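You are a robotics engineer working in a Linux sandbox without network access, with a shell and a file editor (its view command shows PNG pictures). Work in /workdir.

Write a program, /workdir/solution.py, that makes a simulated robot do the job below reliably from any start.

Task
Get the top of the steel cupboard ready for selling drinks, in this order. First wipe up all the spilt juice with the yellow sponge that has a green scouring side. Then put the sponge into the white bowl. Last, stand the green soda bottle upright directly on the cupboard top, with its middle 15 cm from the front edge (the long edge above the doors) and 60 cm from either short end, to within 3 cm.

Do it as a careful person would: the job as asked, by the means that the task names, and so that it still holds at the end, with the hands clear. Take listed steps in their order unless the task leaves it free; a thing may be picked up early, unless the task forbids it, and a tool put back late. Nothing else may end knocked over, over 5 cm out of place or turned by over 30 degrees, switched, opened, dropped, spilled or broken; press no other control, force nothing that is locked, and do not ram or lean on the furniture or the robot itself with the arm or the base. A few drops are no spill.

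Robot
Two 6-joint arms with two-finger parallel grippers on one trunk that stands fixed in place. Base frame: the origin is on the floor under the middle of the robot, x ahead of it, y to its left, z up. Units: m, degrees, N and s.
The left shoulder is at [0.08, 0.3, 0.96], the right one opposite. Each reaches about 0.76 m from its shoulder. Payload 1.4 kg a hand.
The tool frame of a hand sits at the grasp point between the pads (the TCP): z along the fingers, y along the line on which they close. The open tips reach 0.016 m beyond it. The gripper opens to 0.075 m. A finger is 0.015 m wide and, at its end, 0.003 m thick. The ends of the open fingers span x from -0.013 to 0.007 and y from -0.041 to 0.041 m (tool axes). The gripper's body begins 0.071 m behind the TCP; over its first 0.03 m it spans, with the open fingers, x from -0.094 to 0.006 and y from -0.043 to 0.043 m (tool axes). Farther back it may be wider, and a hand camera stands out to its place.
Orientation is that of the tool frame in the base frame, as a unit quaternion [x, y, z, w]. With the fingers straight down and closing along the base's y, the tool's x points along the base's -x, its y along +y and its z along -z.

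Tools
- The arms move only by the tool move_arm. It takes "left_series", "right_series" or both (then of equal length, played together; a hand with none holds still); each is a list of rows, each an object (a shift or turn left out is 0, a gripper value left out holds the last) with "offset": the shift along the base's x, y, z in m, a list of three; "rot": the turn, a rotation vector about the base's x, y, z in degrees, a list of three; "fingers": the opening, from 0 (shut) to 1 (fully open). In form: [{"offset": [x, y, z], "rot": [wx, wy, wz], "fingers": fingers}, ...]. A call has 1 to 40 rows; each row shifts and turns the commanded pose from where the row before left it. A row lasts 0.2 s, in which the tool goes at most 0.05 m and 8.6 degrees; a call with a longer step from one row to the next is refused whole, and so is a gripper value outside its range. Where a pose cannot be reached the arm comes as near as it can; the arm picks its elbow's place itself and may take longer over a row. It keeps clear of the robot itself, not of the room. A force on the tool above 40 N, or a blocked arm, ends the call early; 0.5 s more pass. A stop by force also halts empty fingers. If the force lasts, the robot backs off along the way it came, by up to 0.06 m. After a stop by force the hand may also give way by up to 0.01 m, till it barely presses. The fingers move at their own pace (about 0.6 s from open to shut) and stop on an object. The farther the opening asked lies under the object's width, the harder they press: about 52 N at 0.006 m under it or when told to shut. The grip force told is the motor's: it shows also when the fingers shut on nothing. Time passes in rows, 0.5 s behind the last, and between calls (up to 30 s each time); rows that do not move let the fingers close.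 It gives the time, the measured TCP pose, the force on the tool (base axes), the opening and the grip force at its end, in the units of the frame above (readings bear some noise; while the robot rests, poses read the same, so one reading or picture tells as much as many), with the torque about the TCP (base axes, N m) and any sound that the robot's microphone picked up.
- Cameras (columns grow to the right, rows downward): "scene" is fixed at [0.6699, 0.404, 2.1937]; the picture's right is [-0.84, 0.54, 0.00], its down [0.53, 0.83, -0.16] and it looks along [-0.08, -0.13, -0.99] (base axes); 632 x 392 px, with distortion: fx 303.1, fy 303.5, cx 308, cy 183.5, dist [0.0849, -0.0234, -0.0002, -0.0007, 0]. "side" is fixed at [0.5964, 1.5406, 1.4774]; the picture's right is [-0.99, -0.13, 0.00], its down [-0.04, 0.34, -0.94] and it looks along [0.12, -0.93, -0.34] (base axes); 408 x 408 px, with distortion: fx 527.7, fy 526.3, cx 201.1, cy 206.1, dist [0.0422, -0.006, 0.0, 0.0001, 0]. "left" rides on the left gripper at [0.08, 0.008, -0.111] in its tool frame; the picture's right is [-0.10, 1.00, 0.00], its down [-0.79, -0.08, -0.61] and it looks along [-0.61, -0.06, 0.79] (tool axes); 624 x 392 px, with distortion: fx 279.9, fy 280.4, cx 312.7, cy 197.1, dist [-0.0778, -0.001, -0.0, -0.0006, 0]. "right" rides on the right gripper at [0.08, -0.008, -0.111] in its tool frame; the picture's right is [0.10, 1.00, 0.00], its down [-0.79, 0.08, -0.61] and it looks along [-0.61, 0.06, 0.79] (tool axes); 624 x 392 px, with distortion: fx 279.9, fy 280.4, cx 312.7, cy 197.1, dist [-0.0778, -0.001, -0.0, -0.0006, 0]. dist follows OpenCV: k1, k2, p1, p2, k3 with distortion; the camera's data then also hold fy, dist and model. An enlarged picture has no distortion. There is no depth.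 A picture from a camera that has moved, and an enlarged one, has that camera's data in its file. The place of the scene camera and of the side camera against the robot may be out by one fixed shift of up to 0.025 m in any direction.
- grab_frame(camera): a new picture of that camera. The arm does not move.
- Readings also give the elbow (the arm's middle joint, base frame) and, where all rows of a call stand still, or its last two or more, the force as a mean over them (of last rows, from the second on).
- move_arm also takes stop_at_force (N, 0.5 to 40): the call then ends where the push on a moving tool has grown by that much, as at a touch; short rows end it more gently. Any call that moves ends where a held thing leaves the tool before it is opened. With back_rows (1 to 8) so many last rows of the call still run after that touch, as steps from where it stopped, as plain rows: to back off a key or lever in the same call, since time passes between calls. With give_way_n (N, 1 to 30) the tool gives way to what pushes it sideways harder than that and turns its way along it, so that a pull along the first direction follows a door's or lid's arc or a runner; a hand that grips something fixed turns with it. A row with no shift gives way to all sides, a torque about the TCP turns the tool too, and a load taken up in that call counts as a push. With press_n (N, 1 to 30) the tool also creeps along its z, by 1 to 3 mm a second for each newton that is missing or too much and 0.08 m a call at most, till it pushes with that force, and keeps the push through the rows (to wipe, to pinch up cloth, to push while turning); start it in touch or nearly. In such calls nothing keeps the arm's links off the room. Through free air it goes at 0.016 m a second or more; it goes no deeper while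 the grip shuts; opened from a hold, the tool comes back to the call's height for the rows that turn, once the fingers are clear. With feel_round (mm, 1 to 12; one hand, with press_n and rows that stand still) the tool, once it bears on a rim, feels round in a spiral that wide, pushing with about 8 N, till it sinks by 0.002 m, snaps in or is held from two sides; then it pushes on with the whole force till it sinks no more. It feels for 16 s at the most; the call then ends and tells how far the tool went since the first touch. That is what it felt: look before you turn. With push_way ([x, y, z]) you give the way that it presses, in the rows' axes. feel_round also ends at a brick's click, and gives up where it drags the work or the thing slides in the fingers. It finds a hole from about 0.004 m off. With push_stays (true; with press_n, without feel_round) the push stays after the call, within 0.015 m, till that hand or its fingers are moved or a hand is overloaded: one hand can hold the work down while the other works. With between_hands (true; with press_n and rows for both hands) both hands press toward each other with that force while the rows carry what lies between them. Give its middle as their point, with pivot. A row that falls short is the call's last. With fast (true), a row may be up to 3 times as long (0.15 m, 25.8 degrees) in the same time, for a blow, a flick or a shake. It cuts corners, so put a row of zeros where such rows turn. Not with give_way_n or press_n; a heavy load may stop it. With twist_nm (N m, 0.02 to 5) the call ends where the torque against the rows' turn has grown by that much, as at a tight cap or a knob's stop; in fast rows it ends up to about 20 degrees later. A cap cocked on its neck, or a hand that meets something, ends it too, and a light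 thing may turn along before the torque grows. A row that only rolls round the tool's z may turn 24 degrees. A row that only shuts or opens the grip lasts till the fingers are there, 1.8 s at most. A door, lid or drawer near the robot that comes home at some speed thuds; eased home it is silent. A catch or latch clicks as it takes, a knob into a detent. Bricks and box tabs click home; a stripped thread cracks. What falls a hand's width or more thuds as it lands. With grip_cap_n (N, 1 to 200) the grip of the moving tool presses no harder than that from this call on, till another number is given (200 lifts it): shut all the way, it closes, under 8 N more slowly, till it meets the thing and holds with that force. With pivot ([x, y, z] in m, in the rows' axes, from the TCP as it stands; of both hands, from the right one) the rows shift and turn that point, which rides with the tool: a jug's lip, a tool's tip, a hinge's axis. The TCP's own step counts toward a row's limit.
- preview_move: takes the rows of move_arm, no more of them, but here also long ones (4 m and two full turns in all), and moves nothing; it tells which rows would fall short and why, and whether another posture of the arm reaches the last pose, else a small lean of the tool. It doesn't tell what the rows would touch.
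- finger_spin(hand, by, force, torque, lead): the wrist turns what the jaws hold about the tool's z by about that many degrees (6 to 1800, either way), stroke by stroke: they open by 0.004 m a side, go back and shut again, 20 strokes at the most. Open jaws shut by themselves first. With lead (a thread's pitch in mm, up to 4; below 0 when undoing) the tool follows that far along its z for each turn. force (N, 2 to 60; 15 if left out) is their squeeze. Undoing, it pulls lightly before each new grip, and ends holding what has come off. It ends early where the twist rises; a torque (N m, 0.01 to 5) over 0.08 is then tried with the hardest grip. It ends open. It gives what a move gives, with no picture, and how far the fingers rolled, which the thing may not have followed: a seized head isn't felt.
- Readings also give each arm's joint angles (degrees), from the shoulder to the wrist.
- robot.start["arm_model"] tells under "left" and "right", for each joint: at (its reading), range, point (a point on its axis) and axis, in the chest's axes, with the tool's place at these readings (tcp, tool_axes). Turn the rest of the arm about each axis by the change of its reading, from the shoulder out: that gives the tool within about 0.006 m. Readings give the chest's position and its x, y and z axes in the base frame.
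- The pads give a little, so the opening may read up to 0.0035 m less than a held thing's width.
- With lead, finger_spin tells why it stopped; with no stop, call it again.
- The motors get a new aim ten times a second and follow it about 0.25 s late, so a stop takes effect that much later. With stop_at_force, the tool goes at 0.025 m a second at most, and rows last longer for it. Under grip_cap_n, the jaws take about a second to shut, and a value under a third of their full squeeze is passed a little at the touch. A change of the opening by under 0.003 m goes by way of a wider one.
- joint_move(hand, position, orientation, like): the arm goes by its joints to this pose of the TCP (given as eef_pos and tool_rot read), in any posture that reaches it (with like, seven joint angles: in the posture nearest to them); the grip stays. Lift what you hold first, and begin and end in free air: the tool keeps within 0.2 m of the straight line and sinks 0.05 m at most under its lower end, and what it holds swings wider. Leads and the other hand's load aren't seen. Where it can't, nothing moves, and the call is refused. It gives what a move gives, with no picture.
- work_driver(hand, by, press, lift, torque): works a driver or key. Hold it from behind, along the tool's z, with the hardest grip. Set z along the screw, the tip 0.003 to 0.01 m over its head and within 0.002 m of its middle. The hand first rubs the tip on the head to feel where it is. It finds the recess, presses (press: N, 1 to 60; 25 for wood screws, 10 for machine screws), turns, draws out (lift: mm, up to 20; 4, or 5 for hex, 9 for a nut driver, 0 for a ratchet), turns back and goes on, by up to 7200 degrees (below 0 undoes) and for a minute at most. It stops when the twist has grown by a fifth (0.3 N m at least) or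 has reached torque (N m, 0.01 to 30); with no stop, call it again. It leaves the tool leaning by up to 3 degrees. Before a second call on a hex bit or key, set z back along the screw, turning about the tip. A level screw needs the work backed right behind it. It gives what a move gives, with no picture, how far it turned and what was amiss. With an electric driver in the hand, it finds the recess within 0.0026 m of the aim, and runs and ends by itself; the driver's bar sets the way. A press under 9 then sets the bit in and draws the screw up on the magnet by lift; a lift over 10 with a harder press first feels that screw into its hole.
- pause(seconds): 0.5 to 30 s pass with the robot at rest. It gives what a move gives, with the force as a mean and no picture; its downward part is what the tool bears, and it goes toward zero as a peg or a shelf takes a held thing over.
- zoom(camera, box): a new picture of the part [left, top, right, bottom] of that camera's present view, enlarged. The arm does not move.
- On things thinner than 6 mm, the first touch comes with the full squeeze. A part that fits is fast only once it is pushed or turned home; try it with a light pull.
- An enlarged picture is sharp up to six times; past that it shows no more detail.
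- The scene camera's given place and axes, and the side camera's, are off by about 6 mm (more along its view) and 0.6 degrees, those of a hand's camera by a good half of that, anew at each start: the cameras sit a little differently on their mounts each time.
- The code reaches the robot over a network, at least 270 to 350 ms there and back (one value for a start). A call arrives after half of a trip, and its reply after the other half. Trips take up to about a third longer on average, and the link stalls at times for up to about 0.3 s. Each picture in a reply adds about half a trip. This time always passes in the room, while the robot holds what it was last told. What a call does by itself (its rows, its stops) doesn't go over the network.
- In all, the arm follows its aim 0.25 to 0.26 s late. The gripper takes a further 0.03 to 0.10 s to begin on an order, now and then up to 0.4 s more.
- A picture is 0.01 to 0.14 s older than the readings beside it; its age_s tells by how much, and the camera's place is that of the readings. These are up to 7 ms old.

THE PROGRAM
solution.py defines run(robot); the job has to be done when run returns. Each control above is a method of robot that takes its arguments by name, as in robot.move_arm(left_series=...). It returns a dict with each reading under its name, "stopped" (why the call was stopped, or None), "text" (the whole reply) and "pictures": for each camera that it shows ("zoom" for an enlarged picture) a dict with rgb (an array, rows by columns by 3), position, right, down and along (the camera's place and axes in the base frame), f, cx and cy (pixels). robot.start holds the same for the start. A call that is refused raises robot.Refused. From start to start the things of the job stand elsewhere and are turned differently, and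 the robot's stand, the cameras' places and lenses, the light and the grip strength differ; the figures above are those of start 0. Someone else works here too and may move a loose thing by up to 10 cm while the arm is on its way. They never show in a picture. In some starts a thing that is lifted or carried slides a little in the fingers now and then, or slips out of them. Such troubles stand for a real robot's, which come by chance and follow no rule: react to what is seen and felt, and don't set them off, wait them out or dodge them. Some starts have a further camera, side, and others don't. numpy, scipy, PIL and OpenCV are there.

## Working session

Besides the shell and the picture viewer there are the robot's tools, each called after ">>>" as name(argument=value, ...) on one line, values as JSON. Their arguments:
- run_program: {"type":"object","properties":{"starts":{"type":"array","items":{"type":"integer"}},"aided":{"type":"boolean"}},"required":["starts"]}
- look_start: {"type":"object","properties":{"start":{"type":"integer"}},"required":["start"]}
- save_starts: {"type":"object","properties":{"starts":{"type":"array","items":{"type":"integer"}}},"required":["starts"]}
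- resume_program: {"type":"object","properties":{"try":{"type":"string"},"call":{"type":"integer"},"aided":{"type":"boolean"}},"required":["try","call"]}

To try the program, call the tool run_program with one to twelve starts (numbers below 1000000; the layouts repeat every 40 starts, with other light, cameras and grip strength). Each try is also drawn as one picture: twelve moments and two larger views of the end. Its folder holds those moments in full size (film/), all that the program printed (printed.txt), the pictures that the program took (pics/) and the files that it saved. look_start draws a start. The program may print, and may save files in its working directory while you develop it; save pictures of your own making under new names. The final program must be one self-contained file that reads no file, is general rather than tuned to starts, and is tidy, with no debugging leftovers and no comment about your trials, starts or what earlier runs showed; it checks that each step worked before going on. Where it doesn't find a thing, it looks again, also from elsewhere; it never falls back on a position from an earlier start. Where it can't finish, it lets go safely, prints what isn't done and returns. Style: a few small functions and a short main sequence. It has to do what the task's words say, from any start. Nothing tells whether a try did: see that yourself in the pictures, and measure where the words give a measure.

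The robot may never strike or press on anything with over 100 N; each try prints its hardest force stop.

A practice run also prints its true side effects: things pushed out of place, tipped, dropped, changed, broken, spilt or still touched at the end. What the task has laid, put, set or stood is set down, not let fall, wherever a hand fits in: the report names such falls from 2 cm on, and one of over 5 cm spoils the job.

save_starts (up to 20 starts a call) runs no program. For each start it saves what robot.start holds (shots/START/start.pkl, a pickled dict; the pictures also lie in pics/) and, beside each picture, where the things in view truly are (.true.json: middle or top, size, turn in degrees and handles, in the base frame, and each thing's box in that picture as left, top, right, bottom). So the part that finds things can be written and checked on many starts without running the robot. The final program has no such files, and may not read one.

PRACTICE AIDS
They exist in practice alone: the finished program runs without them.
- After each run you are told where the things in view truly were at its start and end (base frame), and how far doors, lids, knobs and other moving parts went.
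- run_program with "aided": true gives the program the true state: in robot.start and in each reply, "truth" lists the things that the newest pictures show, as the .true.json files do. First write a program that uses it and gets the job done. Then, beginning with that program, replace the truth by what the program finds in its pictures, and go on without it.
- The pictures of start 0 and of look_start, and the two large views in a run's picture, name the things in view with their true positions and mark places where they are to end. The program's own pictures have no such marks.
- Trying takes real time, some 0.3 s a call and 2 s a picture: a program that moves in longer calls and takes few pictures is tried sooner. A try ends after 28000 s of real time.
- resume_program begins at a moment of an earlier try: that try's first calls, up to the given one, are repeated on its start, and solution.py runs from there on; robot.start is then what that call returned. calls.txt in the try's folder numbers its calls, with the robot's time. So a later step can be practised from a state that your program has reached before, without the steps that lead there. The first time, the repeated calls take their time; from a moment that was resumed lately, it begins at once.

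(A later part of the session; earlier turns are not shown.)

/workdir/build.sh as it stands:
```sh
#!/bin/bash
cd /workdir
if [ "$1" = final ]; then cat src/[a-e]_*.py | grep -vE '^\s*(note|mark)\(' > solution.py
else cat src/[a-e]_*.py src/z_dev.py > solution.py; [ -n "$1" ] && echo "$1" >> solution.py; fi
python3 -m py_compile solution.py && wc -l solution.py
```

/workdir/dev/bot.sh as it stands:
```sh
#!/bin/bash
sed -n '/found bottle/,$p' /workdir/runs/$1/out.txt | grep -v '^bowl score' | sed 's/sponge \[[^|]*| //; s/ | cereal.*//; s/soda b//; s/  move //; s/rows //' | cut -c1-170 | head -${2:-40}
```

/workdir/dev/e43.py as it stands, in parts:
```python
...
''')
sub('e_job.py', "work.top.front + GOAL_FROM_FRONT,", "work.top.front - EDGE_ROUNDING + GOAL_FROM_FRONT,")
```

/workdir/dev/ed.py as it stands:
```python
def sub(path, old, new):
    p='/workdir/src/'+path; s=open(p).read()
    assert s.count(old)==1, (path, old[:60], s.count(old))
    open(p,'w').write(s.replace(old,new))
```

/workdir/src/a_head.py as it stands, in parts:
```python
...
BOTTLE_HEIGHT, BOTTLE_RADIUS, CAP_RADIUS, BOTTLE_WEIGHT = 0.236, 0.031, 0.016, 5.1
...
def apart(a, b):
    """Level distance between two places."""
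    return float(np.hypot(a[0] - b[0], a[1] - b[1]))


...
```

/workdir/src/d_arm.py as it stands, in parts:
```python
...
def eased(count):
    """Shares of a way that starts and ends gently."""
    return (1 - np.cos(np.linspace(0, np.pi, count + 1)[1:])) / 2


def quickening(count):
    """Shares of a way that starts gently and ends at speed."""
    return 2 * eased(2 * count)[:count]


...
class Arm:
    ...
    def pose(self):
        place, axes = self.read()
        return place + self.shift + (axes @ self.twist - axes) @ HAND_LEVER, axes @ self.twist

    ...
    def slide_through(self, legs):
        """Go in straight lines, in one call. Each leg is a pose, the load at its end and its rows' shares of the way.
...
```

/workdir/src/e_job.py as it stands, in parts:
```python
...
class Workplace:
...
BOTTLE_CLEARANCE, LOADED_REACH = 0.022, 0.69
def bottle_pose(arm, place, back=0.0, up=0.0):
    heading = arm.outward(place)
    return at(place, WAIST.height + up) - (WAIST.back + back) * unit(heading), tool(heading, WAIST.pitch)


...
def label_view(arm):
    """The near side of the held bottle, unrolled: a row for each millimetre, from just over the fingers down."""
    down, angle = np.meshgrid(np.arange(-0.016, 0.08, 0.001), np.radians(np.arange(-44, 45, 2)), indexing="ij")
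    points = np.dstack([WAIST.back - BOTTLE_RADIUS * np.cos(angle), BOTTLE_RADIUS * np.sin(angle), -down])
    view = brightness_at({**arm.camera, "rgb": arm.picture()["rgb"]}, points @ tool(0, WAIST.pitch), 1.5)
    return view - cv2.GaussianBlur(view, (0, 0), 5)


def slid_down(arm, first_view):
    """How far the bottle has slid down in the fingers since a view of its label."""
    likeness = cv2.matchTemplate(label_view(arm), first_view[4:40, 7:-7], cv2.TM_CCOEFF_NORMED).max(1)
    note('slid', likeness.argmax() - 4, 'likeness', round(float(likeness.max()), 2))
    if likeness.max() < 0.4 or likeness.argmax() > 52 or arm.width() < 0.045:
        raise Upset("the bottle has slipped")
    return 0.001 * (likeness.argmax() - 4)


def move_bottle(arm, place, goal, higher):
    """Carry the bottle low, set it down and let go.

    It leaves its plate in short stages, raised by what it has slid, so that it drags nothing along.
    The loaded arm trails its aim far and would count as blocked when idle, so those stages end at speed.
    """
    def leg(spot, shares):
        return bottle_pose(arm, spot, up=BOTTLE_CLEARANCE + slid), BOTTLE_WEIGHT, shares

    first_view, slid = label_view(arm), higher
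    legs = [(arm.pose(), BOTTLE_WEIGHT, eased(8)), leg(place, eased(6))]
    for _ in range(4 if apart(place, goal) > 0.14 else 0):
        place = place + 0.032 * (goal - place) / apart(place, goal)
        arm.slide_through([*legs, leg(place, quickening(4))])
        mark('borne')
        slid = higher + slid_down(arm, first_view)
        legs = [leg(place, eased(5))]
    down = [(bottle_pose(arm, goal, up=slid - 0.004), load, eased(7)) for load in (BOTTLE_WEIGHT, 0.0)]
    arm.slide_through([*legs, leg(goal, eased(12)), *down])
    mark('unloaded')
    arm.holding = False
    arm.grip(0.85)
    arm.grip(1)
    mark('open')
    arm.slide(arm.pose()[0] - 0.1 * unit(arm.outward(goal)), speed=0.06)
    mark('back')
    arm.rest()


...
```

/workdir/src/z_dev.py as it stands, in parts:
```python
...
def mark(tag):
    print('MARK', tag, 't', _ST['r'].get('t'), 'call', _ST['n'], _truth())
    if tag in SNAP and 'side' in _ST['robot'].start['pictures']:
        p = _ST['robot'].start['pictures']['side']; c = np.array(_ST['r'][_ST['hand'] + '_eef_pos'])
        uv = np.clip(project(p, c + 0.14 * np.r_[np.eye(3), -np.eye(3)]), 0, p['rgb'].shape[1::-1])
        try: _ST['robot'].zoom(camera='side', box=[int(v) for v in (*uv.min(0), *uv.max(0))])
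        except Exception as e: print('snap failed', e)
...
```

>>> run_program(starts=[57,58,60,65,66,67,68,69,72,73,74,75], aided=true)

```text
start 57: the program ran to its end; ended at 195 s after 87 calls; force stops 0; side effects: none; picture: runs/040_start57/film.png
truly, at the start (base frame, m): sponge middle [0.507, 0.226, 0.916]; cereal bowl middle [0.787, 0.066, 0.934], turned 83.0 degrees; soda bottle middle [0.57, -0.15, 1.02], turned 0.0 degrees; steel cupboard top top [0.742, 0.1, 0.9], turned -90.0 degrees; plastic plate middle [0.57, -0.15, 0.906], turned 0.0 degrees; dish cloth middle [0.651, 0.519, 0.901]; lid middle [0.57, -0.15, 1.132], turned 0.0 degrees; urn tap lever middle [0.703, -0.28, 1.073], turned to 0.0 degrees (shut 0.0, open 60.0); urn heat dial middle [0.75, -0.22, 0.951], turned to 180.0 degrees (shut 180.0, open 0.0); left steel cupboard sliding door middle [0.492, 0.366, 0.528], slid to 0.0 (shut 0.0, open 0.44); right steel cupboard sliding door middle [0.514, -0.166, 0.528], slid to 0.0 (shut 0.0, open 0.44)
truly, at the end (base frame, m): sponge middle [0.779, 0.068, 0.941]; cereal bowl middle [0.784, 0.067, 0.934], turned 89.0 degrees; soda bottle middle [0.592, 0.094, 1.016], turned 20.0 degrees; steel cupboard top top [0.742, 0.1, 0.9], turned -90.0 degrees; plastic plate middle [0.57, -0.15, 0.906], turned 0.0 degrees; lid middle [0.592, 0.094, 1.128], turned 20.0 degrees; urn tap lever middle [0.703, -0.28, 1.073], turned to 0.0 degrees (shut 0.0, open 60.0); dish cloth middle [0.651, 0.519, 0.901]
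truly, parts that move: urn tap lever turns from 0 (shut) to 60 (open) degrees: 0 at the start, 0 to 0 on the way, 0 at the end; urn heat dial turns from 180 (shut) to 0 (open) degrees: 180 at the start, 180 to 180 on the way, 180 at the end; left steel cupboard sliding door slides from 0 (shut) to 440 (open) mm: 0 at the start, 0 to 0 on the way, 0 at the end; right steel cupboard sliding door slides from 0 (shut) to 440 (open) mm: 0 at the start, 0 to 0 on the way, 0 at the end; lunch box clip turns from 0 (shut) to 95 (open) degrees: 0 at the start, 0 to 0 on the way, 0 at the end; lunch box lid turns from 0 (shut) to 105 (open) degrees: -0 at the start, -0 to -0 on the way, -0 at the end
The job is done.

start 58: the program ran to its end; ended at 156 s after 79 calls; force stops 0; side effects: none; picture: runs/040_start58/film.png
truly, at the start (base frame, m): sponge middle [0.562, 0.234, 0.916]; cereal bowl middle [0.737, 0.247, 0.934], turned -65.0 degrees; soda bottle middle [0.57, -0.15, 1.02], turned 0.0 degrees; steel cupboard top top [0.742, 0.1, 0.9], turned -90.0 degrees; plastic plate middle [0.57, -0.15, 0.906], turned 0.0 degrees; dish cloth middle [0.651, 0.519, 0.901]; lid middle [0.57, -0.15, 1.132], turned 0.0 degrees; urn tap lever middle [0.703, -0.28, 1.073], turned to 0.0 degrees (shut 0.0, open 60.0); urn heat dial middle [0.75, -0.22, 0.951], turned to 180.0 degrees (shut 180.0, open 0.0); left steel cupboard sliding door middle [0.492, 0.366, 0.528], slid to 0.0 (shut 0.0, open 0.44); right steel cupboard sliding door middle [0.514, -0.166, 0.528], slid to 0.0 (shut 0.0, open 0.44)
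truly, at the end (base frame, m): sponge middle [0.736, 0.247, 0.941]; cereal bowl middle [0.737, 0.247, 0.934], turned -65.0 degrees; soda bottle middle [0.593, 0.094, 1.016], turned 21.0 degrees; steel cupboard top top [0.742, 0.1, 0.9], turned -90.0 degrees; plastic plate middle [0.57, -0.15, 0.906], turned 0.0 degrees; lid middle [0.593, 0.094, 1.128], turned 21.0 degrees; urn tap lever middle [0.703, -0.28, 1.073], turned to 0.0 degrees (shut 0.0, open 60.0); dish cloth middle [0.651, 0.519, 0.901]
truly, parts that move: urn tap lever turns from 0 (shut) to 60 (open) degrees: 0 at the start, 0 to 0 on the way, 0 at the end; urn heat dial turns from 180 (shut) to 0 (open) degrees: 180 at the start, 180 to 180 on the way, 180 at the end; left steel cupboard sliding door slides from 0 (shut) to 440 (open) mm: 0 at the start, 0 to 0 on the way, 0 at the end; right steel cupboard sliding door slides from 0 (shut) to 440 (open) mm: 0 at the start, 0 to 0 on the way, 0 at the end; lunch box clip turns from 0 (shut) to 95 (open) degrees: 0 at the start, 0 to 0 on the way, 0 at the end; lunch box lid turns from 0 (shut) to 105 (open) degrees: -0 at the start, -0 to -0 on the way, -0 at the end; spray bottle trigger turns from 0 (shut) to 20 (open) degrees: -0 at the start, -0 to -0 on the way, -0 at the end
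The job is done.

start 60: the program ran to its end; ended at 196 s after 93 calls; force stops 0; side effects: none; picture: runs/040_start60/film.png
truly, at the start (base frame, m): sponge middle [0.6, 0.185, 0.916]; cereal bowl middle [0.76, 0.17, 0.934], turned 19.0 degrees; soda bottle middle [0.57, -0.15, 1.02], turned 0.0 degrees; steel cupboard top top [0.742, 0.1, 0.9], turned -90.0 degrees; plastic plate middle [0.57, -0.15, 0.906], turned 0.0 degrees; dish cloth middle [0.651, 0.519, 0.901]; lid middle [0.57, -0.15, 1.132], turned 0.0 degrees; urn tap lever middle [0.703, -0.28, 1.073], turned to 0.0 degrees (shut 0.0, open 60.0); urn heat dial middle [0.75, -0.22, 0.951], turned to 180.0 degrees (shut 180.0, open 0.0); left steel cupboard sliding door middle [0.492, 0.366, 0.528], slid to 0.0 (shut 0.0, open 0.44); right steel cupboard sliding door middle [0.514, -0.166, 0.528], slid to 0.0 (shut 0.0, open 0.44)
truly, at the end (base frame, m): sponge middle [0.758, 0.171, 0.941]; cereal bowl middle [0.76, 0.17, 0.934], turned 19.0 degrees; soda bottle middle [0.587, 0.094, 1.016], turned 22.0 degrees; steel cupboard top top [0.742, 0.1, 0.9], turned -90.0 degrees; plastic plate middle [0.57, -0.15, 0.906], turned 0.0 degrees; lid middle [0.587, 0.094, 1.128], turned 22.0 degrees; dish cloth middle [0.651, 0.519, 0.901]; urn tap lever middle [0.703, -0.28, 1.073], turned to 0.0 degrees (shut 0.0, open 60.0)
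truly, parts that move: urn tap lever turns from 0 (shut) to 60 (open) degrees: 0 at the start, 0 to 0 on the way, 0 at the end; urn heat dial turns from 180 (shut) to 0 (open) degrees: 180 at the start, 180 to 180 on the way, 180 at the end; left steel cupboard sliding door slides from 0 (shut) to 440 (open) mm: 0 at the start, 0 to 0 on the way, 0 at the end; right steel cupboard sliding door slides from 0 (shut) to 440 (open) mm: 0 at the start, 0 to 0 on the way, 0 at the end; lunch box clip turns from 0 (shut) to 95 (open) degrees: 0 at the start, 0 to 0 on the way, 0 at the end; lunch box lid turns from 0 (shut) to 105 (open) degrees: -0 at the start, -0 to -0 on the way, -0 at the end
The job is done.

start 65: the program ran to its end; ended at 207 s after 94 calls; force stops 0; side effects: none; picture: runs/040_start65/film.png
truly, at the start (base frame, m): sponge middle [0.538, 0.303, 0.916]; cereal bowl middle [0.813, 0.247, 0.934], turned -114.0 degrees; soda bottle middle [0.62, -0.1, 1.02], turned 0.0 degrees; steel cupboard top top [0.792, 0.15, 0.9], turned -90.0 degrees; plastic plate middle [0.62, -0.1, 0.906], turned 0.0 degrees; lid middle [0.62, -0.1, 1.132], turned 0.0 degrees; urn tap lever middle [0.753, -0.23, 1.073], turned to 0.0 degrees (shut 0.0, open 60.0); dish cloth middle [0.701, 0.569, 0.901]; urn heat dial middle [0.8, -0.17, 0.951], turned to 180.0 degrees (shut 180.0, open 0.0); right steel cupboard sliding door middle [0.564, -0.116, 0.528], slid to 0.0 (shut 0.0, open 0.44)
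truly, at the end (base frame, m): sponge middle [0.8, 0.249, 0.943]; cereal bowl middle [0.81, 0.247, 0.934], turned -110.0 degrees; soda bottle middle [0.644, 0.15, 1.016], turned 26.0 degrees; steel cupboard top top [0.792, 0.15, 0.9], turned -90.0 degrees; lid middle [0.644, 0.15, 1.128], turned 26.0 degrees; plastic plate middle [0.62, -0.1, 0.906], turned 0.0 degrees; urn tap lever middle [0.753, -0.23, 1.073], turned to 0.0 degrees (shut 0.0, open 60.0)
truly, parts that move: urn tap lever turns from 0 (shut) to 60 (open) degrees: 0 at the start, 0 to 0 on the way, 0 at the end; urn heat dial turns from 180 (shut) to 0 (open) degrees: 180 at the start, 180 to 180 on the way, 180 at the end; right steel cupboard sliding door slides from 0 (shut) to 440 (open) mm: 0 at the start, 0 to 0 on the way, 0 at the end; lunch box clip turns from 0 (shut) to 95 (open) degrees: 0 at the start, 0 to 0 on the way, 0 at the end; left steel cupboard sliding door slides from 0 (shut) to 440 (open) mm: 0 at the start, 0 to 0 on the way, 0 at the end; lunch box lid turns from 0 (shut) to 105 (open) degrees: -0 at the start, -0 to -0 on the way, -0 at the end
The job is done.

start 66: the program ran to its end; ended at 170 s after 83 calls; force stops 0; side effects: none; picture: runs/040_start66/film.png
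truly, at the start (base frame, m): sponge middle [0.547, 0.213, 0.916]; cereal bowl middle [0.769, 0.235, 0.934], turned -81.0 degrees; soda bottle middle [0.57, -0.15, 1.02], turned 0.0 degrees; steel cupboard top top [0.742, 0.1, 0.9], turned -90.0 degrees; plastic plate middle [0.57, -0.15, 0.906], turned 0.0 degrees; dish cloth middle [0.651, 0.519, 0.901]; lid middle [0.57, -0.15, 1.132], turned 0.0 degrees; urn tap lever middle [0.703, -0.28, 1.073], turned to 0.0 degrees (shut 0.0, open 60.0); urn heat dial middle [0.75, -0.22, 0.951], turned to 180.0 degrees (shut 180.0, open 0.0); left steel cupboard sliding door middle [0.492, 0.366, 0.528], slid to 0.0 (shut 0.0, open 0.44); right steel cupboard sliding door middle [0.514, -0.166, 0.528], slid to 0.0 (shut 0.0, open 0.44)
truly, at the end (base frame, m): sponge middle [0.768, 0.234, 0.94]; cereal bowl middle [0.768, 0.235, 0.934], turned -79.0 degrees; soda bottle middle [0.592, 0.104, 1.016], turned 21.0 degrees; steel cupboard top top [0.742, 0.1, 0.9], turned -90.0 degrees; plastic plate middle [0.57, -0.15, 0.906], turned 0.0 degrees; lid middle [0.592, 0.104, 1.128], turned 21.0 degrees; urn tap lever middle [0.703, -0.28, 1.073], turned to 0.0 degrees (shut 0.0, open 60.0); dish cloth middle [0.651, 0.519, 0.901]
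truly, parts that move: urn tap lever turns from 0 (shut) to 60 (open) degrees: 0 at the start, 0 to 0 on the way, 0 at the end; urn heat dial turns from 180 (shut) to 0 (open) degrees: 180 at the start, 180 to 180 on the way, 180 at the end; left steel cupboard sliding door slides from 0 (shut) to 440 (open) mm: 0 at the start, 0 to 0 on the way, 0 at the end; right steel cupboard sliding door slides from 0 (shut) to 440 (open) mm: 0 at the start, 0 to 0 on the way, 0 at the end; lunch box clip turns from 0 (shut) to 95 (open) degrees: 0 at the start, 0 to 0 on the way, 0 at the end; lunch box lid turns from 0 (shut) to 105 (open) degrees: -0 at the start, -0 to -0 on the way, -0 at the end; spray bottle trigger turns from 0 (shut) to 20 (open) degrees: -0 at the start, -0 to -0 on the way, -0 at the end
The job is done.

start 67: the program ran to its end; ended at 186 s after 91 calls; force stops 0; side effects: none; picture: runs/040_start67/film.png
truly, at the start (base frame, m): sponge middle [0.615, 0.336, 0.916]; cereal bowl middle [0.754, 0.156, 0.934], turned 95.0 degrees; soda bottle middle [0.57, -0.1, 1.02], turned 0.0 degrees; steel cupboard top top [0.742, 0.15, 0.9], turned -90.0 degrees; plastic plate middle [0.57, -0.1, 0.906], turned 0.0 degrees; lid middle [0.57, -0.1, 1.132], turned 0.0 degrees; urn tap lever middle [0.703, -0.23, 1.073], turned to 0.0 degrees (shut 0.0, open 60.0); dish cloth middle [0.651, 0.569, 0.901]; urn heat dial middle [0.75, -0.17, 0.951], turned to 180.0 degrees (shut 180.0, open 0.0); right steel cupboard sliding door middle [0.514, -0.116, 0.528], slid to 0.0 (shut 0.0, open 0.44); left steel cupboard sliding door middle [0.492, 0.416, 0.528], slid to 0.0 (shut 0.0, open 0.44)
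truly, at the end (base frame, m): sponge middle [0.75, 0.156, 0.941]; cereal bowl middle [0.753, 0.156, 0.934], turned 96.0 degrees; soda bottle middle [0.592, 0.143, 1.016], turned 19.0 degrees; steel cupboard top top [0.742, 0.15, 0.9], turned -90.0 degrees; lid middle [0.592, 0.143, 1.128], turned 19.0 degrees; plastic plate middle [0.57, -0.1, 0.906], turned 0.0 degrees; urn tap lever middle [0.703, -0.23, 1.073], turned to 0.0 degrees (shut 0.0, open 60.0); dish cloth middle [0.651, 0.569, 0.901]
truly, parts that move: urn tap lever turns from 0 (shut) to 60 (open) degrees: 0 at the start, 0 to 0 on the way, 0 at the end; urn heat dial turns from 180 (shut) to 0 (open) degrees: 180 at the start, 180 to 180 on the way, 180 at the end; right steel cupboard sliding door slides from 0 (shut) to 440 (open) mm: 0 at the start, 0 to 0 on the way, 0 at the end; left steel cupboard sliding door slides from 0 (shut) to 440 (open) mm: 0 at the start, 0 to 0 on the way, 0 at the end; lunch box clip turns from 0 (shut) to 95 (open) degrees: 0 at the start, 0 to 0 on the way, 0 at the end; lunch box lid turns from 0 (shut) to 105 (open) degrees: -0 at the start, -0 to -0 on the way, -0 at the end
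The job is done.

start 68: the program ran to its end; ended at 193 s after 91 calls; force stops 0; side effects: none; picture: runs/040_start68/film.png
truly, at the start (base frame, m): sponge middle [0.546, 0.249, 0.916]; cereal bowl middle [0.739, 0.138, 0.934], turned -94.0 degrees; soda bottle middle [0.57, -0.1, 1.02], turned 0.0 degrees; steel cupboard top top [0.742, 0.15, 0.9], turned -90.0 degrees; plastic plate middle [0.57, -0.1, 0.906], turned 0.0 degrees; lid middle [0.57, -0.1, 1.132], turned 0.0 degrees; urn tap lever middle [0.703, -0.23, 1.073], turned to 0.0 degrees (shut 0.0, open 60.0); dish cloth middle [0.651, 0.569, 0.901]; urn heat dial middle [0.75, -0.17, 0.951], turned to 180.0 degrees (shut 180.0, open 0.0); left steel cupboard sliding door middle [0.492, 0.416, 0.528], slid to 0.0 (shut 0.0, open 0.44); right steel cupboard sliding door middle [0.514, -0.116, 0.528], slid to 0.0 (shut 0.0, open 0.44)
truly, at the end (base frame, m): sponge middle [0.736, 0.137, 0.941]; cereal bowl middle [0.739, 0.138, 0.934], turned -94.0 degrees; soda bottle middle [0.592, 0.145, 1.016], turned 26.0 degrees; steel cupboard top top [0.742, 0.15, 0.9], turned -90.0 degrees; lid middle [0.592, 0.145, 1.128], turned 26.0 degrees; plastic plate middle [0.57, -0.1, 0.906], turned 0.0 degrees; urn tap lever middle [0.703, -0.23, 1.073], turned to 0.0 degrees (shut 0.0, open 60.0); dish cloth middle [0.651, 0.569, 0.901]
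truly, parts that move: urn tap lever turns from 0 (shut) to 60 (open) degrees: 0 at the start, 0 to 0 on the way, 0 at the end; urn heat dial turns from 180 (shut) to 0 (open) degrees: 180 at the start, 180 to 180 on the way, 180 at the end; left steel cupboard sliding door slides from 0 (shut) to 440 (open) mm: 0 at the start, 0 to 0 on the way, 0 at the end; right steel cupboard sliding door slides from 0 (shut) to 440 (open) mm: 0 at the start, 0 to 0 on the way, 0 at the end; lunch box clip turns from 0 (shut) to 95 (open) degrees: 0 at the start, 0 to 0 on the way, 0 at the end; lunch box lid turns from 0 (shut) to 105 (open) degrees: -0 at the start, -0 to -0 on the way, -0 at the end
The job is done.

start 69: the program ran to its end; ended at 222 s after 101 calls; force stops 0; side effects: none; picture: runs/040_start69/film.png
truly, at the start (base frame, m): sponge middle [0.625, 0.263, 0.916]; cereal bowl middle [0.813, 0.206, 0.934], turned -116.0 degrees; soda bottle middle [0.62, -0.1, 1.02], turned 0.0 degrees; steel cupboard top top [0.792, 0.15, 0.9], turned -90.0 degrees; plastic plate middle [0.62, -0.1, 0.906], turned 0.0 degrees; lid middle [0.62, -0.1, 1.132], turned 0.0 degrees; left steel cupboard sliding door middle [0.542, 0.416, 0.528], slid to 0.0 (shut 0.0, open 0.44); dish cloth middle [0.701, 0.569, 0.901]; urn tap lever middle [0.753, -0.23, 1.073], turned to 0.0 degrees (shut 0.0, open 60.0); urn heat dial middle [0.8, -0.17, 0.951], turned to 180.0 degrees (shut 180.0, open 0.0); right steel cupboard sliding door middle [0.564, -0.116, 0.528], slid to 0.0 (shut 0.0, open 0.44)
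truly, at the end (base frame, m): sponge middle [0.806, 0.205, 0.941]; cereal bowl middle [0.812, 0.206, 0.934], turned -117.0 degrees; soda bottle middle [0.648, 0.161, 1.016], turned 31.0 degrees; steel cupboard top top [0.792, 0.15, 0.9], turned -90.0 degrees; lid middle [0.648, 0.161, 1.128], turned 31.0 degrees; plastic plate middle [0.62, -0.1, 0.906], turned 0.0 degrees; urn tap lever middle [0.753, -0.23, 1.073], turned to 0.0 degrees (shut 0.0, open 60.0)
truly, parts that move: left steel cupboard sliding door slides from 0 (shut) to 440 (open) mm: 0 at the start, 0 to 0 on the way, 0 at the end; urn tap lever turns from 0 (shut) to 60 (open) degrees: 0 at the start, 0 to 0 on the way, 0 at the end; urn heat dial turns from 180 (shut) to 0 (open) degrees: 180 at the start, 180 to 180 on the way, 180 at the end; right steel cupboard sliding door slides from 0 (shut) to 440 (open) mm: 0 at the start, 0 to 0 on the way, 0 at the end; lunch box clip turns from 0 (shut) to 95 (open) degrees: 0 at the start, 0 to 0 on the way, 0 at the end; lunch box lid turns from 0 (shut) to 105 (open) degrees: -0 at the start, -0 to -0 on the way, -0 at the end
The job is done.

start 72: the program ran to its end; ended at 171 s after 78 calls; force stops 0; side effects: none; picture: runs/040_start72/film.png
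truly, at the start (base frame, m): sponge middle [0.506, 0.222, 0.916]; cereal bowl middle [0.765, 0.044, 0.934], turned -77.0 degrees; soda bottle middle [0.57, -0.15, 1.02], turned 0.0 degrees; steel cupboard top top [0.742, 0.1, 0.9], turned -90.0 degrees; plastic plate middle [0.57, -0.15, 0.906], turned 0.0 degrees; dish cloth middle [0.651, 0.519, 0.901]; lid middle [0.57, -0.15, 1.132], turned 0.0 degrees; urn tap lever middle [0.703, -0.28, 1.073], turned to 0.0 degrees (shut 0.0, open 60.0); urn heat dial middle [0.75, -0.22, 0.951], turned to 180.0 degrees (shut 180.0, open 0.0); left steel cupboard sliding door middle [0.492, 0.366, 0.528], slid to 0.0 (shut 0.0, open 0.44); right steel cupboard sliding door middle [0.514, -0.166, 0.528], slid to 0.0 (shut 0.0, open 0.44)
truly, at the end (base frame, m): sponge middle [0.754, 0.046, 0.941]; cereal bowl middle [0.761, 0.046, 0.934], turned -68.0 degrees; soda bottle middle [0.595, 0.097, 1.016], turned 21.0 degrees; steel cupboard top top [0.742, 0.1, 0.9], turned -90.0 degrees; plastic plate middle [0.57, -0.15, 0.906], turned 0.0 degrees; lid middle [0.595, 0.097, 1.128], turned 21.0 degrees; urn tap lever middle [0.703, -0.28, 1.073], turned to 0.0 degrees (shut 0.0, open 60.0); dish cloth middle [0.651, 0.519, 0.901]
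truly, parts that move: urn tap lever turns from 0 (shut) to 60 (open) degrees: 0 at the start, 0 to 0 on the way, 0 at the end; urn heat dial turns from 180 (shut) to 0 (open) degrees: 180 at the start, 180 to 180 on the way, 180 at the end; left steel cupboard sliding door slides from 0 (shut) to 440 (open) mm: 0 at the start, 0 to 0 on the way, 0 at the end; right steel cupboard sliding door slides from 0 (shut) to 440 (open) mm: 0 at the start, 0 to 0 on the way, 0 at the end; lunch box clip turns from 0 (shut) to 95 (open) degrees: 0 at the start, 0 to 0 on the way, 0 at the end; lunch box lid turns from 0 (shut) to 105 (open) degrees: -0 at the start, -0 to -0 on the way, -0 at the end
The job is done.

start 73: the program ran to its end; ended at 196 s after 95 calls; force stops 0; side effects: none; picture: runs/040_start73/film.png
truly, at the start (base frame, m): sponge middle [0.589, 0.235, 0.916]; cereal bowl middle [0.763, 0.151, 0.934], turned 158.0 degrees; soda bottle middle [0.57, -0.2, 1.02], turned 0.0 degrees; steel cupboard top top [0.742, 0.05, 0.9], turned -90.0 degrees; plastic plate middle [0.57, -0.2, 0.906], turned 0.0 degrees; dish cloth middle [0.651, 0.469, 0.901]; lid middle [0.57, -0.2, 1.132], turned 0.0 degrees; urn heat dial middle [0.75, -0.27, 0.951], turned to 180.0 degrees (shut 180.0, open 0.0); urn tap lever middle [0.703, -0.33, 1.073], turned to 0.0 degrees (shut 0.0, open 60.0); left steel cupboard sliding door middle [0.492, 0.316, 0.528], slid to 0.0 (shut 0.0, open 0.44); right steel cupboard sliding door middle [0.514, -0.216, 0.528], slid to 0.0 (shut 0.0, open 0.44)
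truly, at the end (base frame, m): sponge middle [0.762, 0.151, 0.94]; cereal bowl middle [0.763, 0.151, 0.934], turned 157.0 degrees; soda bottle middle [0.59, 0.042, 1.016], turned 12.0 degrees; steel cupboard top top [0.742, 0.05, 0.9], turned -90.0 degrees; plastic plate middle [0.574, -0.176, 0.906], turned 3.0 degrees; dish cloth middle [0.651, 0.469, 0.901]; urn tap lever middle [0.703, -0.33, 1.073], turned to 0.0 degrees (shut 0.0, open 60.0); lid middle [0.59, 0.042, 1.128], turned 12.0 degrees; urn heat dial middle [0.75, -0.27, 0.951], turned to 180.0 degrees (shut 180.0, open 0.0)
truly, parts that move: urn heat dial turns from 180 (shut) to 0 (open) degrees: 180 at the start, 180 to 180 on the way, 180 at the end; urn tap lever turns from 0 (shut) to 60 (open) degrees: 0 at the start, 0 to 0 on the way, 0 at the end; left steel cupboard sliding door slides from 0 (shut) to 440 (open) mm: 0 at the start, 0 to 0 on the way, 0 at the end; right steel cupboard sliding door slides from 0 (shut) to 440 (open) mm: 0 at the start, 0 to 0 on the way, 0 at the end; lunch box clip turns from 0 (shut) to 95 (open) degrees: 0 at the start, 0 to 0 on the way, 0 at the end; lunch box lid turns from 0 (shut) to 105 (open) degrees: -0 at the start, -0 to -0 on the way, -0 at the end
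Trying again: the bottle has slipped
The job is done.

start 74: the program ran to its end; ended at 165 s after 75 calls; force stops 0; side effects: none; picture: runs/040_start74/film.png
truly, at the start (base frame, m): sponge middle [0.488, 0.209, 0.916]; cereal bowl middle [0.763, 0.03, 0.934], turned -19.0 degrees; soda bottle middle [0.57, -0.2, 1.02], turned 0.0 degrees; steel cupboard top top [0.742, 0.05, 0.9], turned -90.0 degrees; plastic plate middle [0.57, -0.2, 0.906], turned 0.0 degrees; dish cloth middle [0.651, 0.469, 0.901]; lid middle [0.57, -0.2, 1.132], turned 0.0 degrees; urn tap lever middle [0.703, -0.33, 1.073], turned to 0.0 degrees (shut 0.0, open 60.0); urn heat dial middle [0.75, -0.27, 0.951], turned to 180.0 degrees (shut 180.0, open 0.0); left steel cupboard sliding door middle [0.492, 0.316, 0.528], slid to 0.0 (shut 0.0, open 0.44); right steel cupboard sliding door middle [0.514, -0.216, 0.528], slid to 0.0 (shut 0.0, open 0.44)
truly, at the end (base frame, m): sponge middle [0.755, 0.035, 0.942]; cereal bowl middle [0.762, 0.031, 0.934], turned -17.0 degrees; soda bottle middle [0.595, 0.05, 1.016], turned 20.0 degrees; steel cupboard top top [0.742, 0.05, 0.9], turned -90.0 degrees; plastic plate middle [0.57, -0.2, 0.906], turned 0.0 degrees; dish cloth middle [0.651, 0.469, 0.901]; urn tap lever middle [0.703, -0.33, 1.073], turned to 0.0 degrees (shut 0.0, open 60.0); lid middle [0.595, 0.05, 1.128], turned 20.0 degrees; urn heat dial middle [0.75, -0.27, 0.951], turned to 180.0 degrees (shut 180.0, open 0.0)
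truly, parts that move: urn tap lever turns from 0 (shut) to 60 (open) degrees: 0 at the start, 0 to 0 on the way, 0 at the end; urn heat dial turns from 180 (shut) to 0 (open) degrees: 180 at the start, 180 to 180 on the way, 180 at the end; left steel cupboard sliding door slides from 0 (shut) to 440 (open) mm: 0 at the start, 0 to 0 on the way, 0 at the end; right steel cupboard sliding door slides from 0 (shut) to 440 (open) mm: 0 at the start, 0 to 0 on the way, 0 at the end; lunch box clip turns from 0 (shut) to 95 (open) degrees: 0 at the start, 0 to 0 on the way, 0 at the end; lunch box lid turns from 0 (shut) to 105 (open) degrees: -0 at the start, -0 to -0 on the way, -0 at the end
The job is done.

start 75: the program ran to its end; ended at 194 s after 90 calls; force stops 0; side effects: none; picture: runs/040_start75/film.png
truly, at the start (base frame, m): sponge middle [0.52, 0.264, 0.916]; cereal bowl middle [0.787, 0.095, 0.934], turned -180.0 degrees; soda bottle middle [0.57, -0.15, 1.02], turned 0.0 degrees; steel cupboard top top [0.742, 0.1, 0.9], turned -90.0 degrees; plastic plate middle [0.57, -0.15, 0.906], turned 0.0 degrees; dish cloth middle [0.651, 0.519, 0.901]; lid middle [0.57, -0.15, 1.132], turned 0.0 degrees; urn tap lever middle [0.703, -0.28, 1.073], turned to 0.0 degrees (shut 0.0, open 60.0); urn heat dial middle [0.75, -0.22, 0.951], turned to 180.0 degrees (shut 180.0, open 0.0); left steel cupboard sliding door middle [0.492, 0.366, 0.528], slid to 0.0 (shut 0.0, open 0.44); right steel cupboard sliding door middle [0.514, -0.166, 0.528], slid to 0.0 (shut 0.0, open 0.44)
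truly, at the end (base frame, m): sponge middle [0.782, 0.098, 0.941]; cereal bowl middle [0.786, 0.095, 0.934], turned -178.0 degrees; soda bottle middle [0.589, 0.109, 1.016], turned 22.0 degrees; steel cupboard top top [0.742, 0.1, 0.9], turned -90.0 degrees; plastic plate middle [0.57, -0.15, 0.906], turned 0.0 degrees; lid middle [0.589, 0.109, 1.128], turned 22.0 degrees; dish cloth middle [0.651, 0.519, 0.901]; urn tap lever middle [0.703, -0.28, 1.073], turned to 0.0 degrees (shut 0.0, open 60.0)
truly, parts that move: urn tap lever turns from 0 (shut) to 60 (open) degrees: 0 at the start, 0 to 0 on the way, 0 at the end; urn heat dial turns from 180 (shut) to 0 (open) degrees: 180 at the start, 180 to 180 on the way, 180 at the end; left steel cupboard sliding door slides from 0 (shut) to 440 (open) mm: 0 at the start, 0 to 0 on the way, 0 at the end; right steel cupboard sliding door slides from 0 (shut) to 440 (open) mm: 0 at the start, 0 to 0 on the way, 0 at the end; lunch box clip turns from 0 (shut) to 95 (open) degrees: 0 at the start, 0 to 0 on the way, 0 at the end; lunch box lid turns from 0 (shut) to 105 (open) degrees: -0 at the start, -0 to -0 on the way, -0 at the end
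The job is done.
```

```bash
cd /workdir/dev; python3 sum.py 040; sed -n '/found bottle/,$p' ../runs/040_start73/out.txt | sed 's/sponge \[[^|]*| //; s/| cereal.*//' | grep -v '^fit' | cut -c1-150 | head -60
```

```text
040:57 TURN p46 W0 h39 p46 (9,56) (5,41) B251 s0 s0 s0 s0 B2
040:58 p46 W0 h24 p52 (2,62) (1,41) B249 s0 s0 s0 s0 t1 B4
040:60 TURN p42 W0 h24 p46 (1,58) (2,41) B249 s28 s28 s28 s28 B4
040:65 p46 W0 h34 p40 (14,50) (10,43) B249 s0 s0 s0 s0 B82 B2
040:66 p38 p46 W0 h24 p49 (4,58) (0,40) B253 s0 s0 s0 s0 t2 B4
040:67 TURN p42 W0 h24 p46 (3,55) (3,41) B249 s0 s0 s0 s0 t1 B5
040:68 p48 W0 h24 p46 (2,50) (3,41) B249 s0 s0 s0 s0 B83 t1 B4
040:69 TURN p43 W0 h39 p43 (5,62) (6,41) B265 s0 s0 s0 s0 t1 B77 t3 B7
040:72 p44 W0 h29 p48 (10,61) (7,41) B253 s0 s0 s0 s0 t1 B5
040:73 p44 W0 h24 p43 (1,55) (1,40) B247 s26 s56 [the bottle has slipped] B195 s0 s0 s0 s0 B1
040:74 p46 W0 h29 p40 (11,51) (8,42) B253 s0 s1 s1 s1 t3 B6
040:75 TURN p48 W0 h24 p51 (4,57) (5,41) B257 s0 s0 s0 s0 t1 B4
found bottle [ 0.5835 -0.221 ]
bottle off [ -21. -246.]
  move right rows 18 load 0.0 at [ 0.4629 -0.2384  1.0197] err [ 0.1  0.8 -5.3] dq [ 0.1  0.6  0.2 -0.1  0.1  0.2] w 0.0748
  aligned [ 3.6 -9.8 10.7] [ 1.6  0.8 -0.2]
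  move right rows 5 load 0.0 at [ 0.5024 -0.2337  1.017 ] err [ 0.  -0.4 -2.9] dq [-0.   0.3  0.2 -0.3  0.2  0.3] w 0.0748
  aligned [  1.  -11.4  12.3] [1.8 1.8 0.1]
  move right rows 10 load 0.0 at [ 0.5419 -0.2265  0.9832] err [ 0.   0.8 -1.8] dq [ 0.1  0.3  0.1 -0.2  0.   0.1] w 0.0748
  move right rows 9 load 0.0 at [ 0.5912 -0.2214  0.9832] err [-0.1 -1.6 -1.8] dq [-0.2  0.1  0.1  0.1 -0.3 -0.1] w 0.0748
MARK before grip t 121.7 call 60 soda b [0.57, -0.2, 1.02] foot 0.904 
MARK gripped t 123.6 call 61 soda b [0.571, -0.204, 1.02] foot 0.904 
  move right rows 18 load 5.1 at [ 0.5946 -0.1867  1.0119] err [0.4 0.7 4.9] dq [ 0.1 -0.3  0.3 -1.2  0.  -0.1] w 0.0561
MARK borne t 128.6 call 63 soda b [0.57, -0.175, 1.021] tilt 2 foot 0.904 
slid 26 likeness 0.82
  move right rows 9 load 5.1 at [ 0.6026 -0.1535  1.0606] err [ 5.4  1.4 27.8] dq [ 0.  -0.9 -1.  -2.6  0.2  0.1] w 0.0517
MARK borne t 132.2 call 65 soda b [0.574, -0.145, 1.021] tilt 1 foot 0.903 
slid 56 likeness 0.25
Trying again: the bottle has slipped
  move right rows 12 load 0.0 at [ 0.6052 -0.1519  1.0598] err [ 2.1  1.5 24.4] dq [ 0.2 -1.1 -0.  -3.4  0.3 -0.3] w 0.0516
  move right rows 9 load 0.0 at [ 0.5236 -0.1745  1.1008] err [-1.7 -0.1  0.2] dq [-0.  -0.4  0.1  0.5 -0.1  0.3] w 0.0745
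  move right rows 18 load 0.0 at [ 0.3283 -0.3497  1.0324] err [-1.7  0.3  2.4] dq [-0.1 -0.6 -0.   0.2 -0.1  0.1] w 0.0745
found bottle [ 0.5895 -0.169 ]
bottle off [ -15. -194.]
  move right rows 19 load 0.0 at [ 0.4697 -0.1977  1.0198] err [-1.3  0.6 -5.2] dq [ 0.2  0.3  0.5 -0.1  0.3  0.4] w 0.0745
  aligned [  6.3 -10.9   7.4] [ 1.3  0.  -0.3]
  move right rows 5 load 0.0 at [ 0.509  -0.1876  1.0183] err [-0.8  1.1 -1.7] dq [ 0.3  0.1 -0.1  0.6  0.4 -0. ] w 0.0745
  aligned [  3.2 -13.6   8. ] [1.4 0.9 0.1]
  move right rows 2 load 0.0 at [ 0.5099 -0.1888  1.0192] err [ 0.1 -0.1 -0.8] dq [-0.1  0.1 -0.2  0.5 -0.4 -0.1] w 0.0745
  aligned [  2.5 -14.6  11. ] [1.3 1.7 0.1]
  move right rows 10 load 0.0 at [ 0.549  -0.1799  0.9838] err [ 0.3 -0.9 -1.2] dq [-0.   0.1 -0.1  0.3  0.3  0.2] w 0.0745
  move right rows 9 load 0.0 at [ 0.5975 -0.168   0.9839] err [ 0.3 -1.  -1.1] dq [-0.1  0.1 -0.1  0.3 -0.1  0.1] w 0.0745
MARK before grip t 159.8 call 79 soda b [0.574, -0.149, 1.02] foot 0.904 
MARK gripped t 161.7 call 80 soda b [0.575, -0.151, 1.021] tilt 1 foot 0.904 
  move right rows 18 load 5.1 at [ 0.6    -0.1321  1.0108] err [0.3 2.6 3.9] dq [ 0.3 -0.1  0.  -0.8  0.3  0.1] w 0.055
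MARK borne t 166.7 call 82 soda b [0.577, -0.119, 1.044] tilt 1 foot 0.927 
slid 0 likeness 1.0
  move right rows 9 load 5.1 at [ 0.6007 -0.0994  1.0122] err [-1.3  3.   5.3] dq [ 0.2 -0.5  0.1 -0.4 -0.4 -0. ] w 0.055
MARK borne t 169.8 call 84 soda b [0.578, -0.088, 1.045] tilt 1 foot 0.928 
slid 0 likeness 0.96
  move right rows 9 load 5.1 at [ 0.6054 -0.0687  1.0133] err [1.  1.4 6.4] dq [ 0.1 -0.2 -0.2 -0.6  0.2  0.1] w 0.055
MARK borne t 172.9 call 86 soda b [0.583, -0.058, 1.046] tilt 1 foot 0.929 
slid 0 likeness 0.96
  move right rows 9 load 5.1 at [ 0.6053 -0.0359  1.0149] err [-1.4  1.9  8. ] dq [ 0.1 -0.7  0.3 -0.8 -0.3  0. ] w 0.055
MARK borne t 176.1 call 88 soda b [0.583, -0.025, 1.047] tilt 1 foot 0.93 
slid 0 likeness 0.95
  move right rows 31 load 0.0 at [0.61   0.0323 0.9837] err [-1.4  3.2  2.8] dq [ 0.3 -0.1  0.2 -0.7 -0.2 -0.1] w 0.055
MARK unloaded t 183.6 call 90 soda b [0.589, 0.041, 1.017] foot 0.9 
MARK open t 186.5 call 92 soda b [0.59, 0.042, 1.016] foot 0.9 
  move right rows 14 load 0.0 at [ 0.5218 -0.0204  0.9792] err [-1.2 -0.3 -0.7] dq [-0.  -0.2  0.2  0.2 -0.1  0.1] w 0.0752
MARK back t 190.1 call 93 soda b [0.59, 0.042, 1.016] foot 0.9 
  move right rows 23 load 0.0 at [ 0.3294 -0.3504  1.0344] err [-0.6 -0.4  4.4] dq [-0.1 -0.5 -0.5  0.3  0.1 -0. ] w 0.0752
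found bottle [0.6035 0.025 ]
bottle off [-1.  0.]
The job is done.
MARK end t 195.6 call 95 soda b [0.59, 0.042, 1.016] foot 0.9 
```

```bash
cd /workdir/dev; cat > e44.py <<'EOF'
from ed import sub
sub('e_job.py', '''    It leaves its plate in short stages, raised by what it has slid, so that it drags nothing along.
''', '''    It leaves its plate in short stages, and is raised anew wherever it has slid, so that it drags nothing along.
''')
sub('e_job.py', '''        return bottle_pose(arm, spot, up=BOTTLE_CLEARANCE + slid), BOTTLE_WEIGHT, shares

    first_view, slid = label_view(arm), higher
    legs = [(arm.pose(), BOTTLE_WEIGHT, eased(8)), leg(place, eased(6))]
    for _ in range(4 if apart(place, goal) > 0.14 else 0):
        place = place + 0.032 * (goal - place) / apart(place, goal)
        arm.slide_through([*legs, leg(place, quickening(4))])
        mark('borne')
        slid = higher + slid_down(arm, first_view)
        legs = [leg(place, eased(5))]
    down = [(bottle_pose(arm, goal, up=slid - 0.004), load, eased(7)) for load in (BOTTLE_WEIGHT, 0.0)]
    arm.slide_through([*legs, leg(goal, eased(12)), *down])
''', '''        return bottle_pose(arm, spot, up=higher + slid + BOTTLE_CLEARANCE), BOTTLE_WEIGHT, shares

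    stages = [place + 0.032 * k * (goal - place) / apart(place, goal) for k in range(5)]
    stages = stages if apart(place, goal) > 0.14 else []
    first_view, slid = label_view(arm), 0.0
    legs = [(arm.pose(), BOTTLE_WEIGHT, eased(8))]
    while stages:
        place = stages[0]
        arm.slide_through([*legs, leg(place, quickening(4))])
        mark('borne')
        before, slid, legs = slid, max(slid, slid_down(arm, first_view)), []
        if slid - before < 0.008:
            stages, legs = stages[1:], [leg(place, eased(5))]
    down = [(bottle_pose(arm, goal, up=higher + slid - 0.004), load, eased(7)) for load in (BOTTLE_WEIGHT, 0.0)]
    arm.slide_through([*legs, leg(place, eased(5)), leg(goal, eased(12)), *down])
''')
sub('e_job.py', "likeness.argmax() > 52", "likeness.argmax() > 46")
EOF
python3 e44.py; cd ..; ./build.sh; sed -n '/^def move_bottle/,/^def stand_bottle/p' src/e_job.py
```

```text
1104 solution.py
def move_bottle(arm, place, goal, higher):
    """Carry the bottle low, set it down and let go.

    It leaves its plate in short stages, and is raised anew wherever it has slid, so that it drags nothing along.
    The loaded arm trails its aim far and would count as blocked when idle, so those stages end at speed.
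    """
    def leg(spot, shares):
        return bottle_pose(arm, spot, up=higher + slid + BOTTLE_CLEARANCE), BOTTLE_WEIGHT, shares

    stages = [place + 0.032 * k * (goal - place) / apart(place, goal) for k in range(5)]
    stages = stages if apart(place, goal) > 0.14 else []
    first_view, slid = label_view(arm), 0.0
    legs = [(arm.pose(), BOTTLE_WEIGHT, eased(8))]
    while stages:
        place = stages[0]
        arm.slide_through([*legs, leg(place, quickening(4))])
        mark('borne')
        before, slid, legs = slid, max(slid, slid_down(arm, first_view)), []
        if slid - before < 0.008:
            stages, legs = stages[1:], [leg(place, eased(5))]
    down = [(bottle_pose(arm, goal, up=higher + slid - 0.004), load, eased(7)) for load in (BOTTLE_WEIGHT, 0.0)]
    arm.slide_through([*legs, leg(place, eased(5)), leg(goal, eased(12)), *down])
    mark('unloaded')
    arm.holding = False
    arm.grip(0.85)
    arm.grip(1)
    mark('open')
    arm.slide(arm.pose()[0] - 0.1 * unit(arm.outward(goal)), speed=0.06)
    mark('back')
    arm.rest()


def stand_bottle(work):
```

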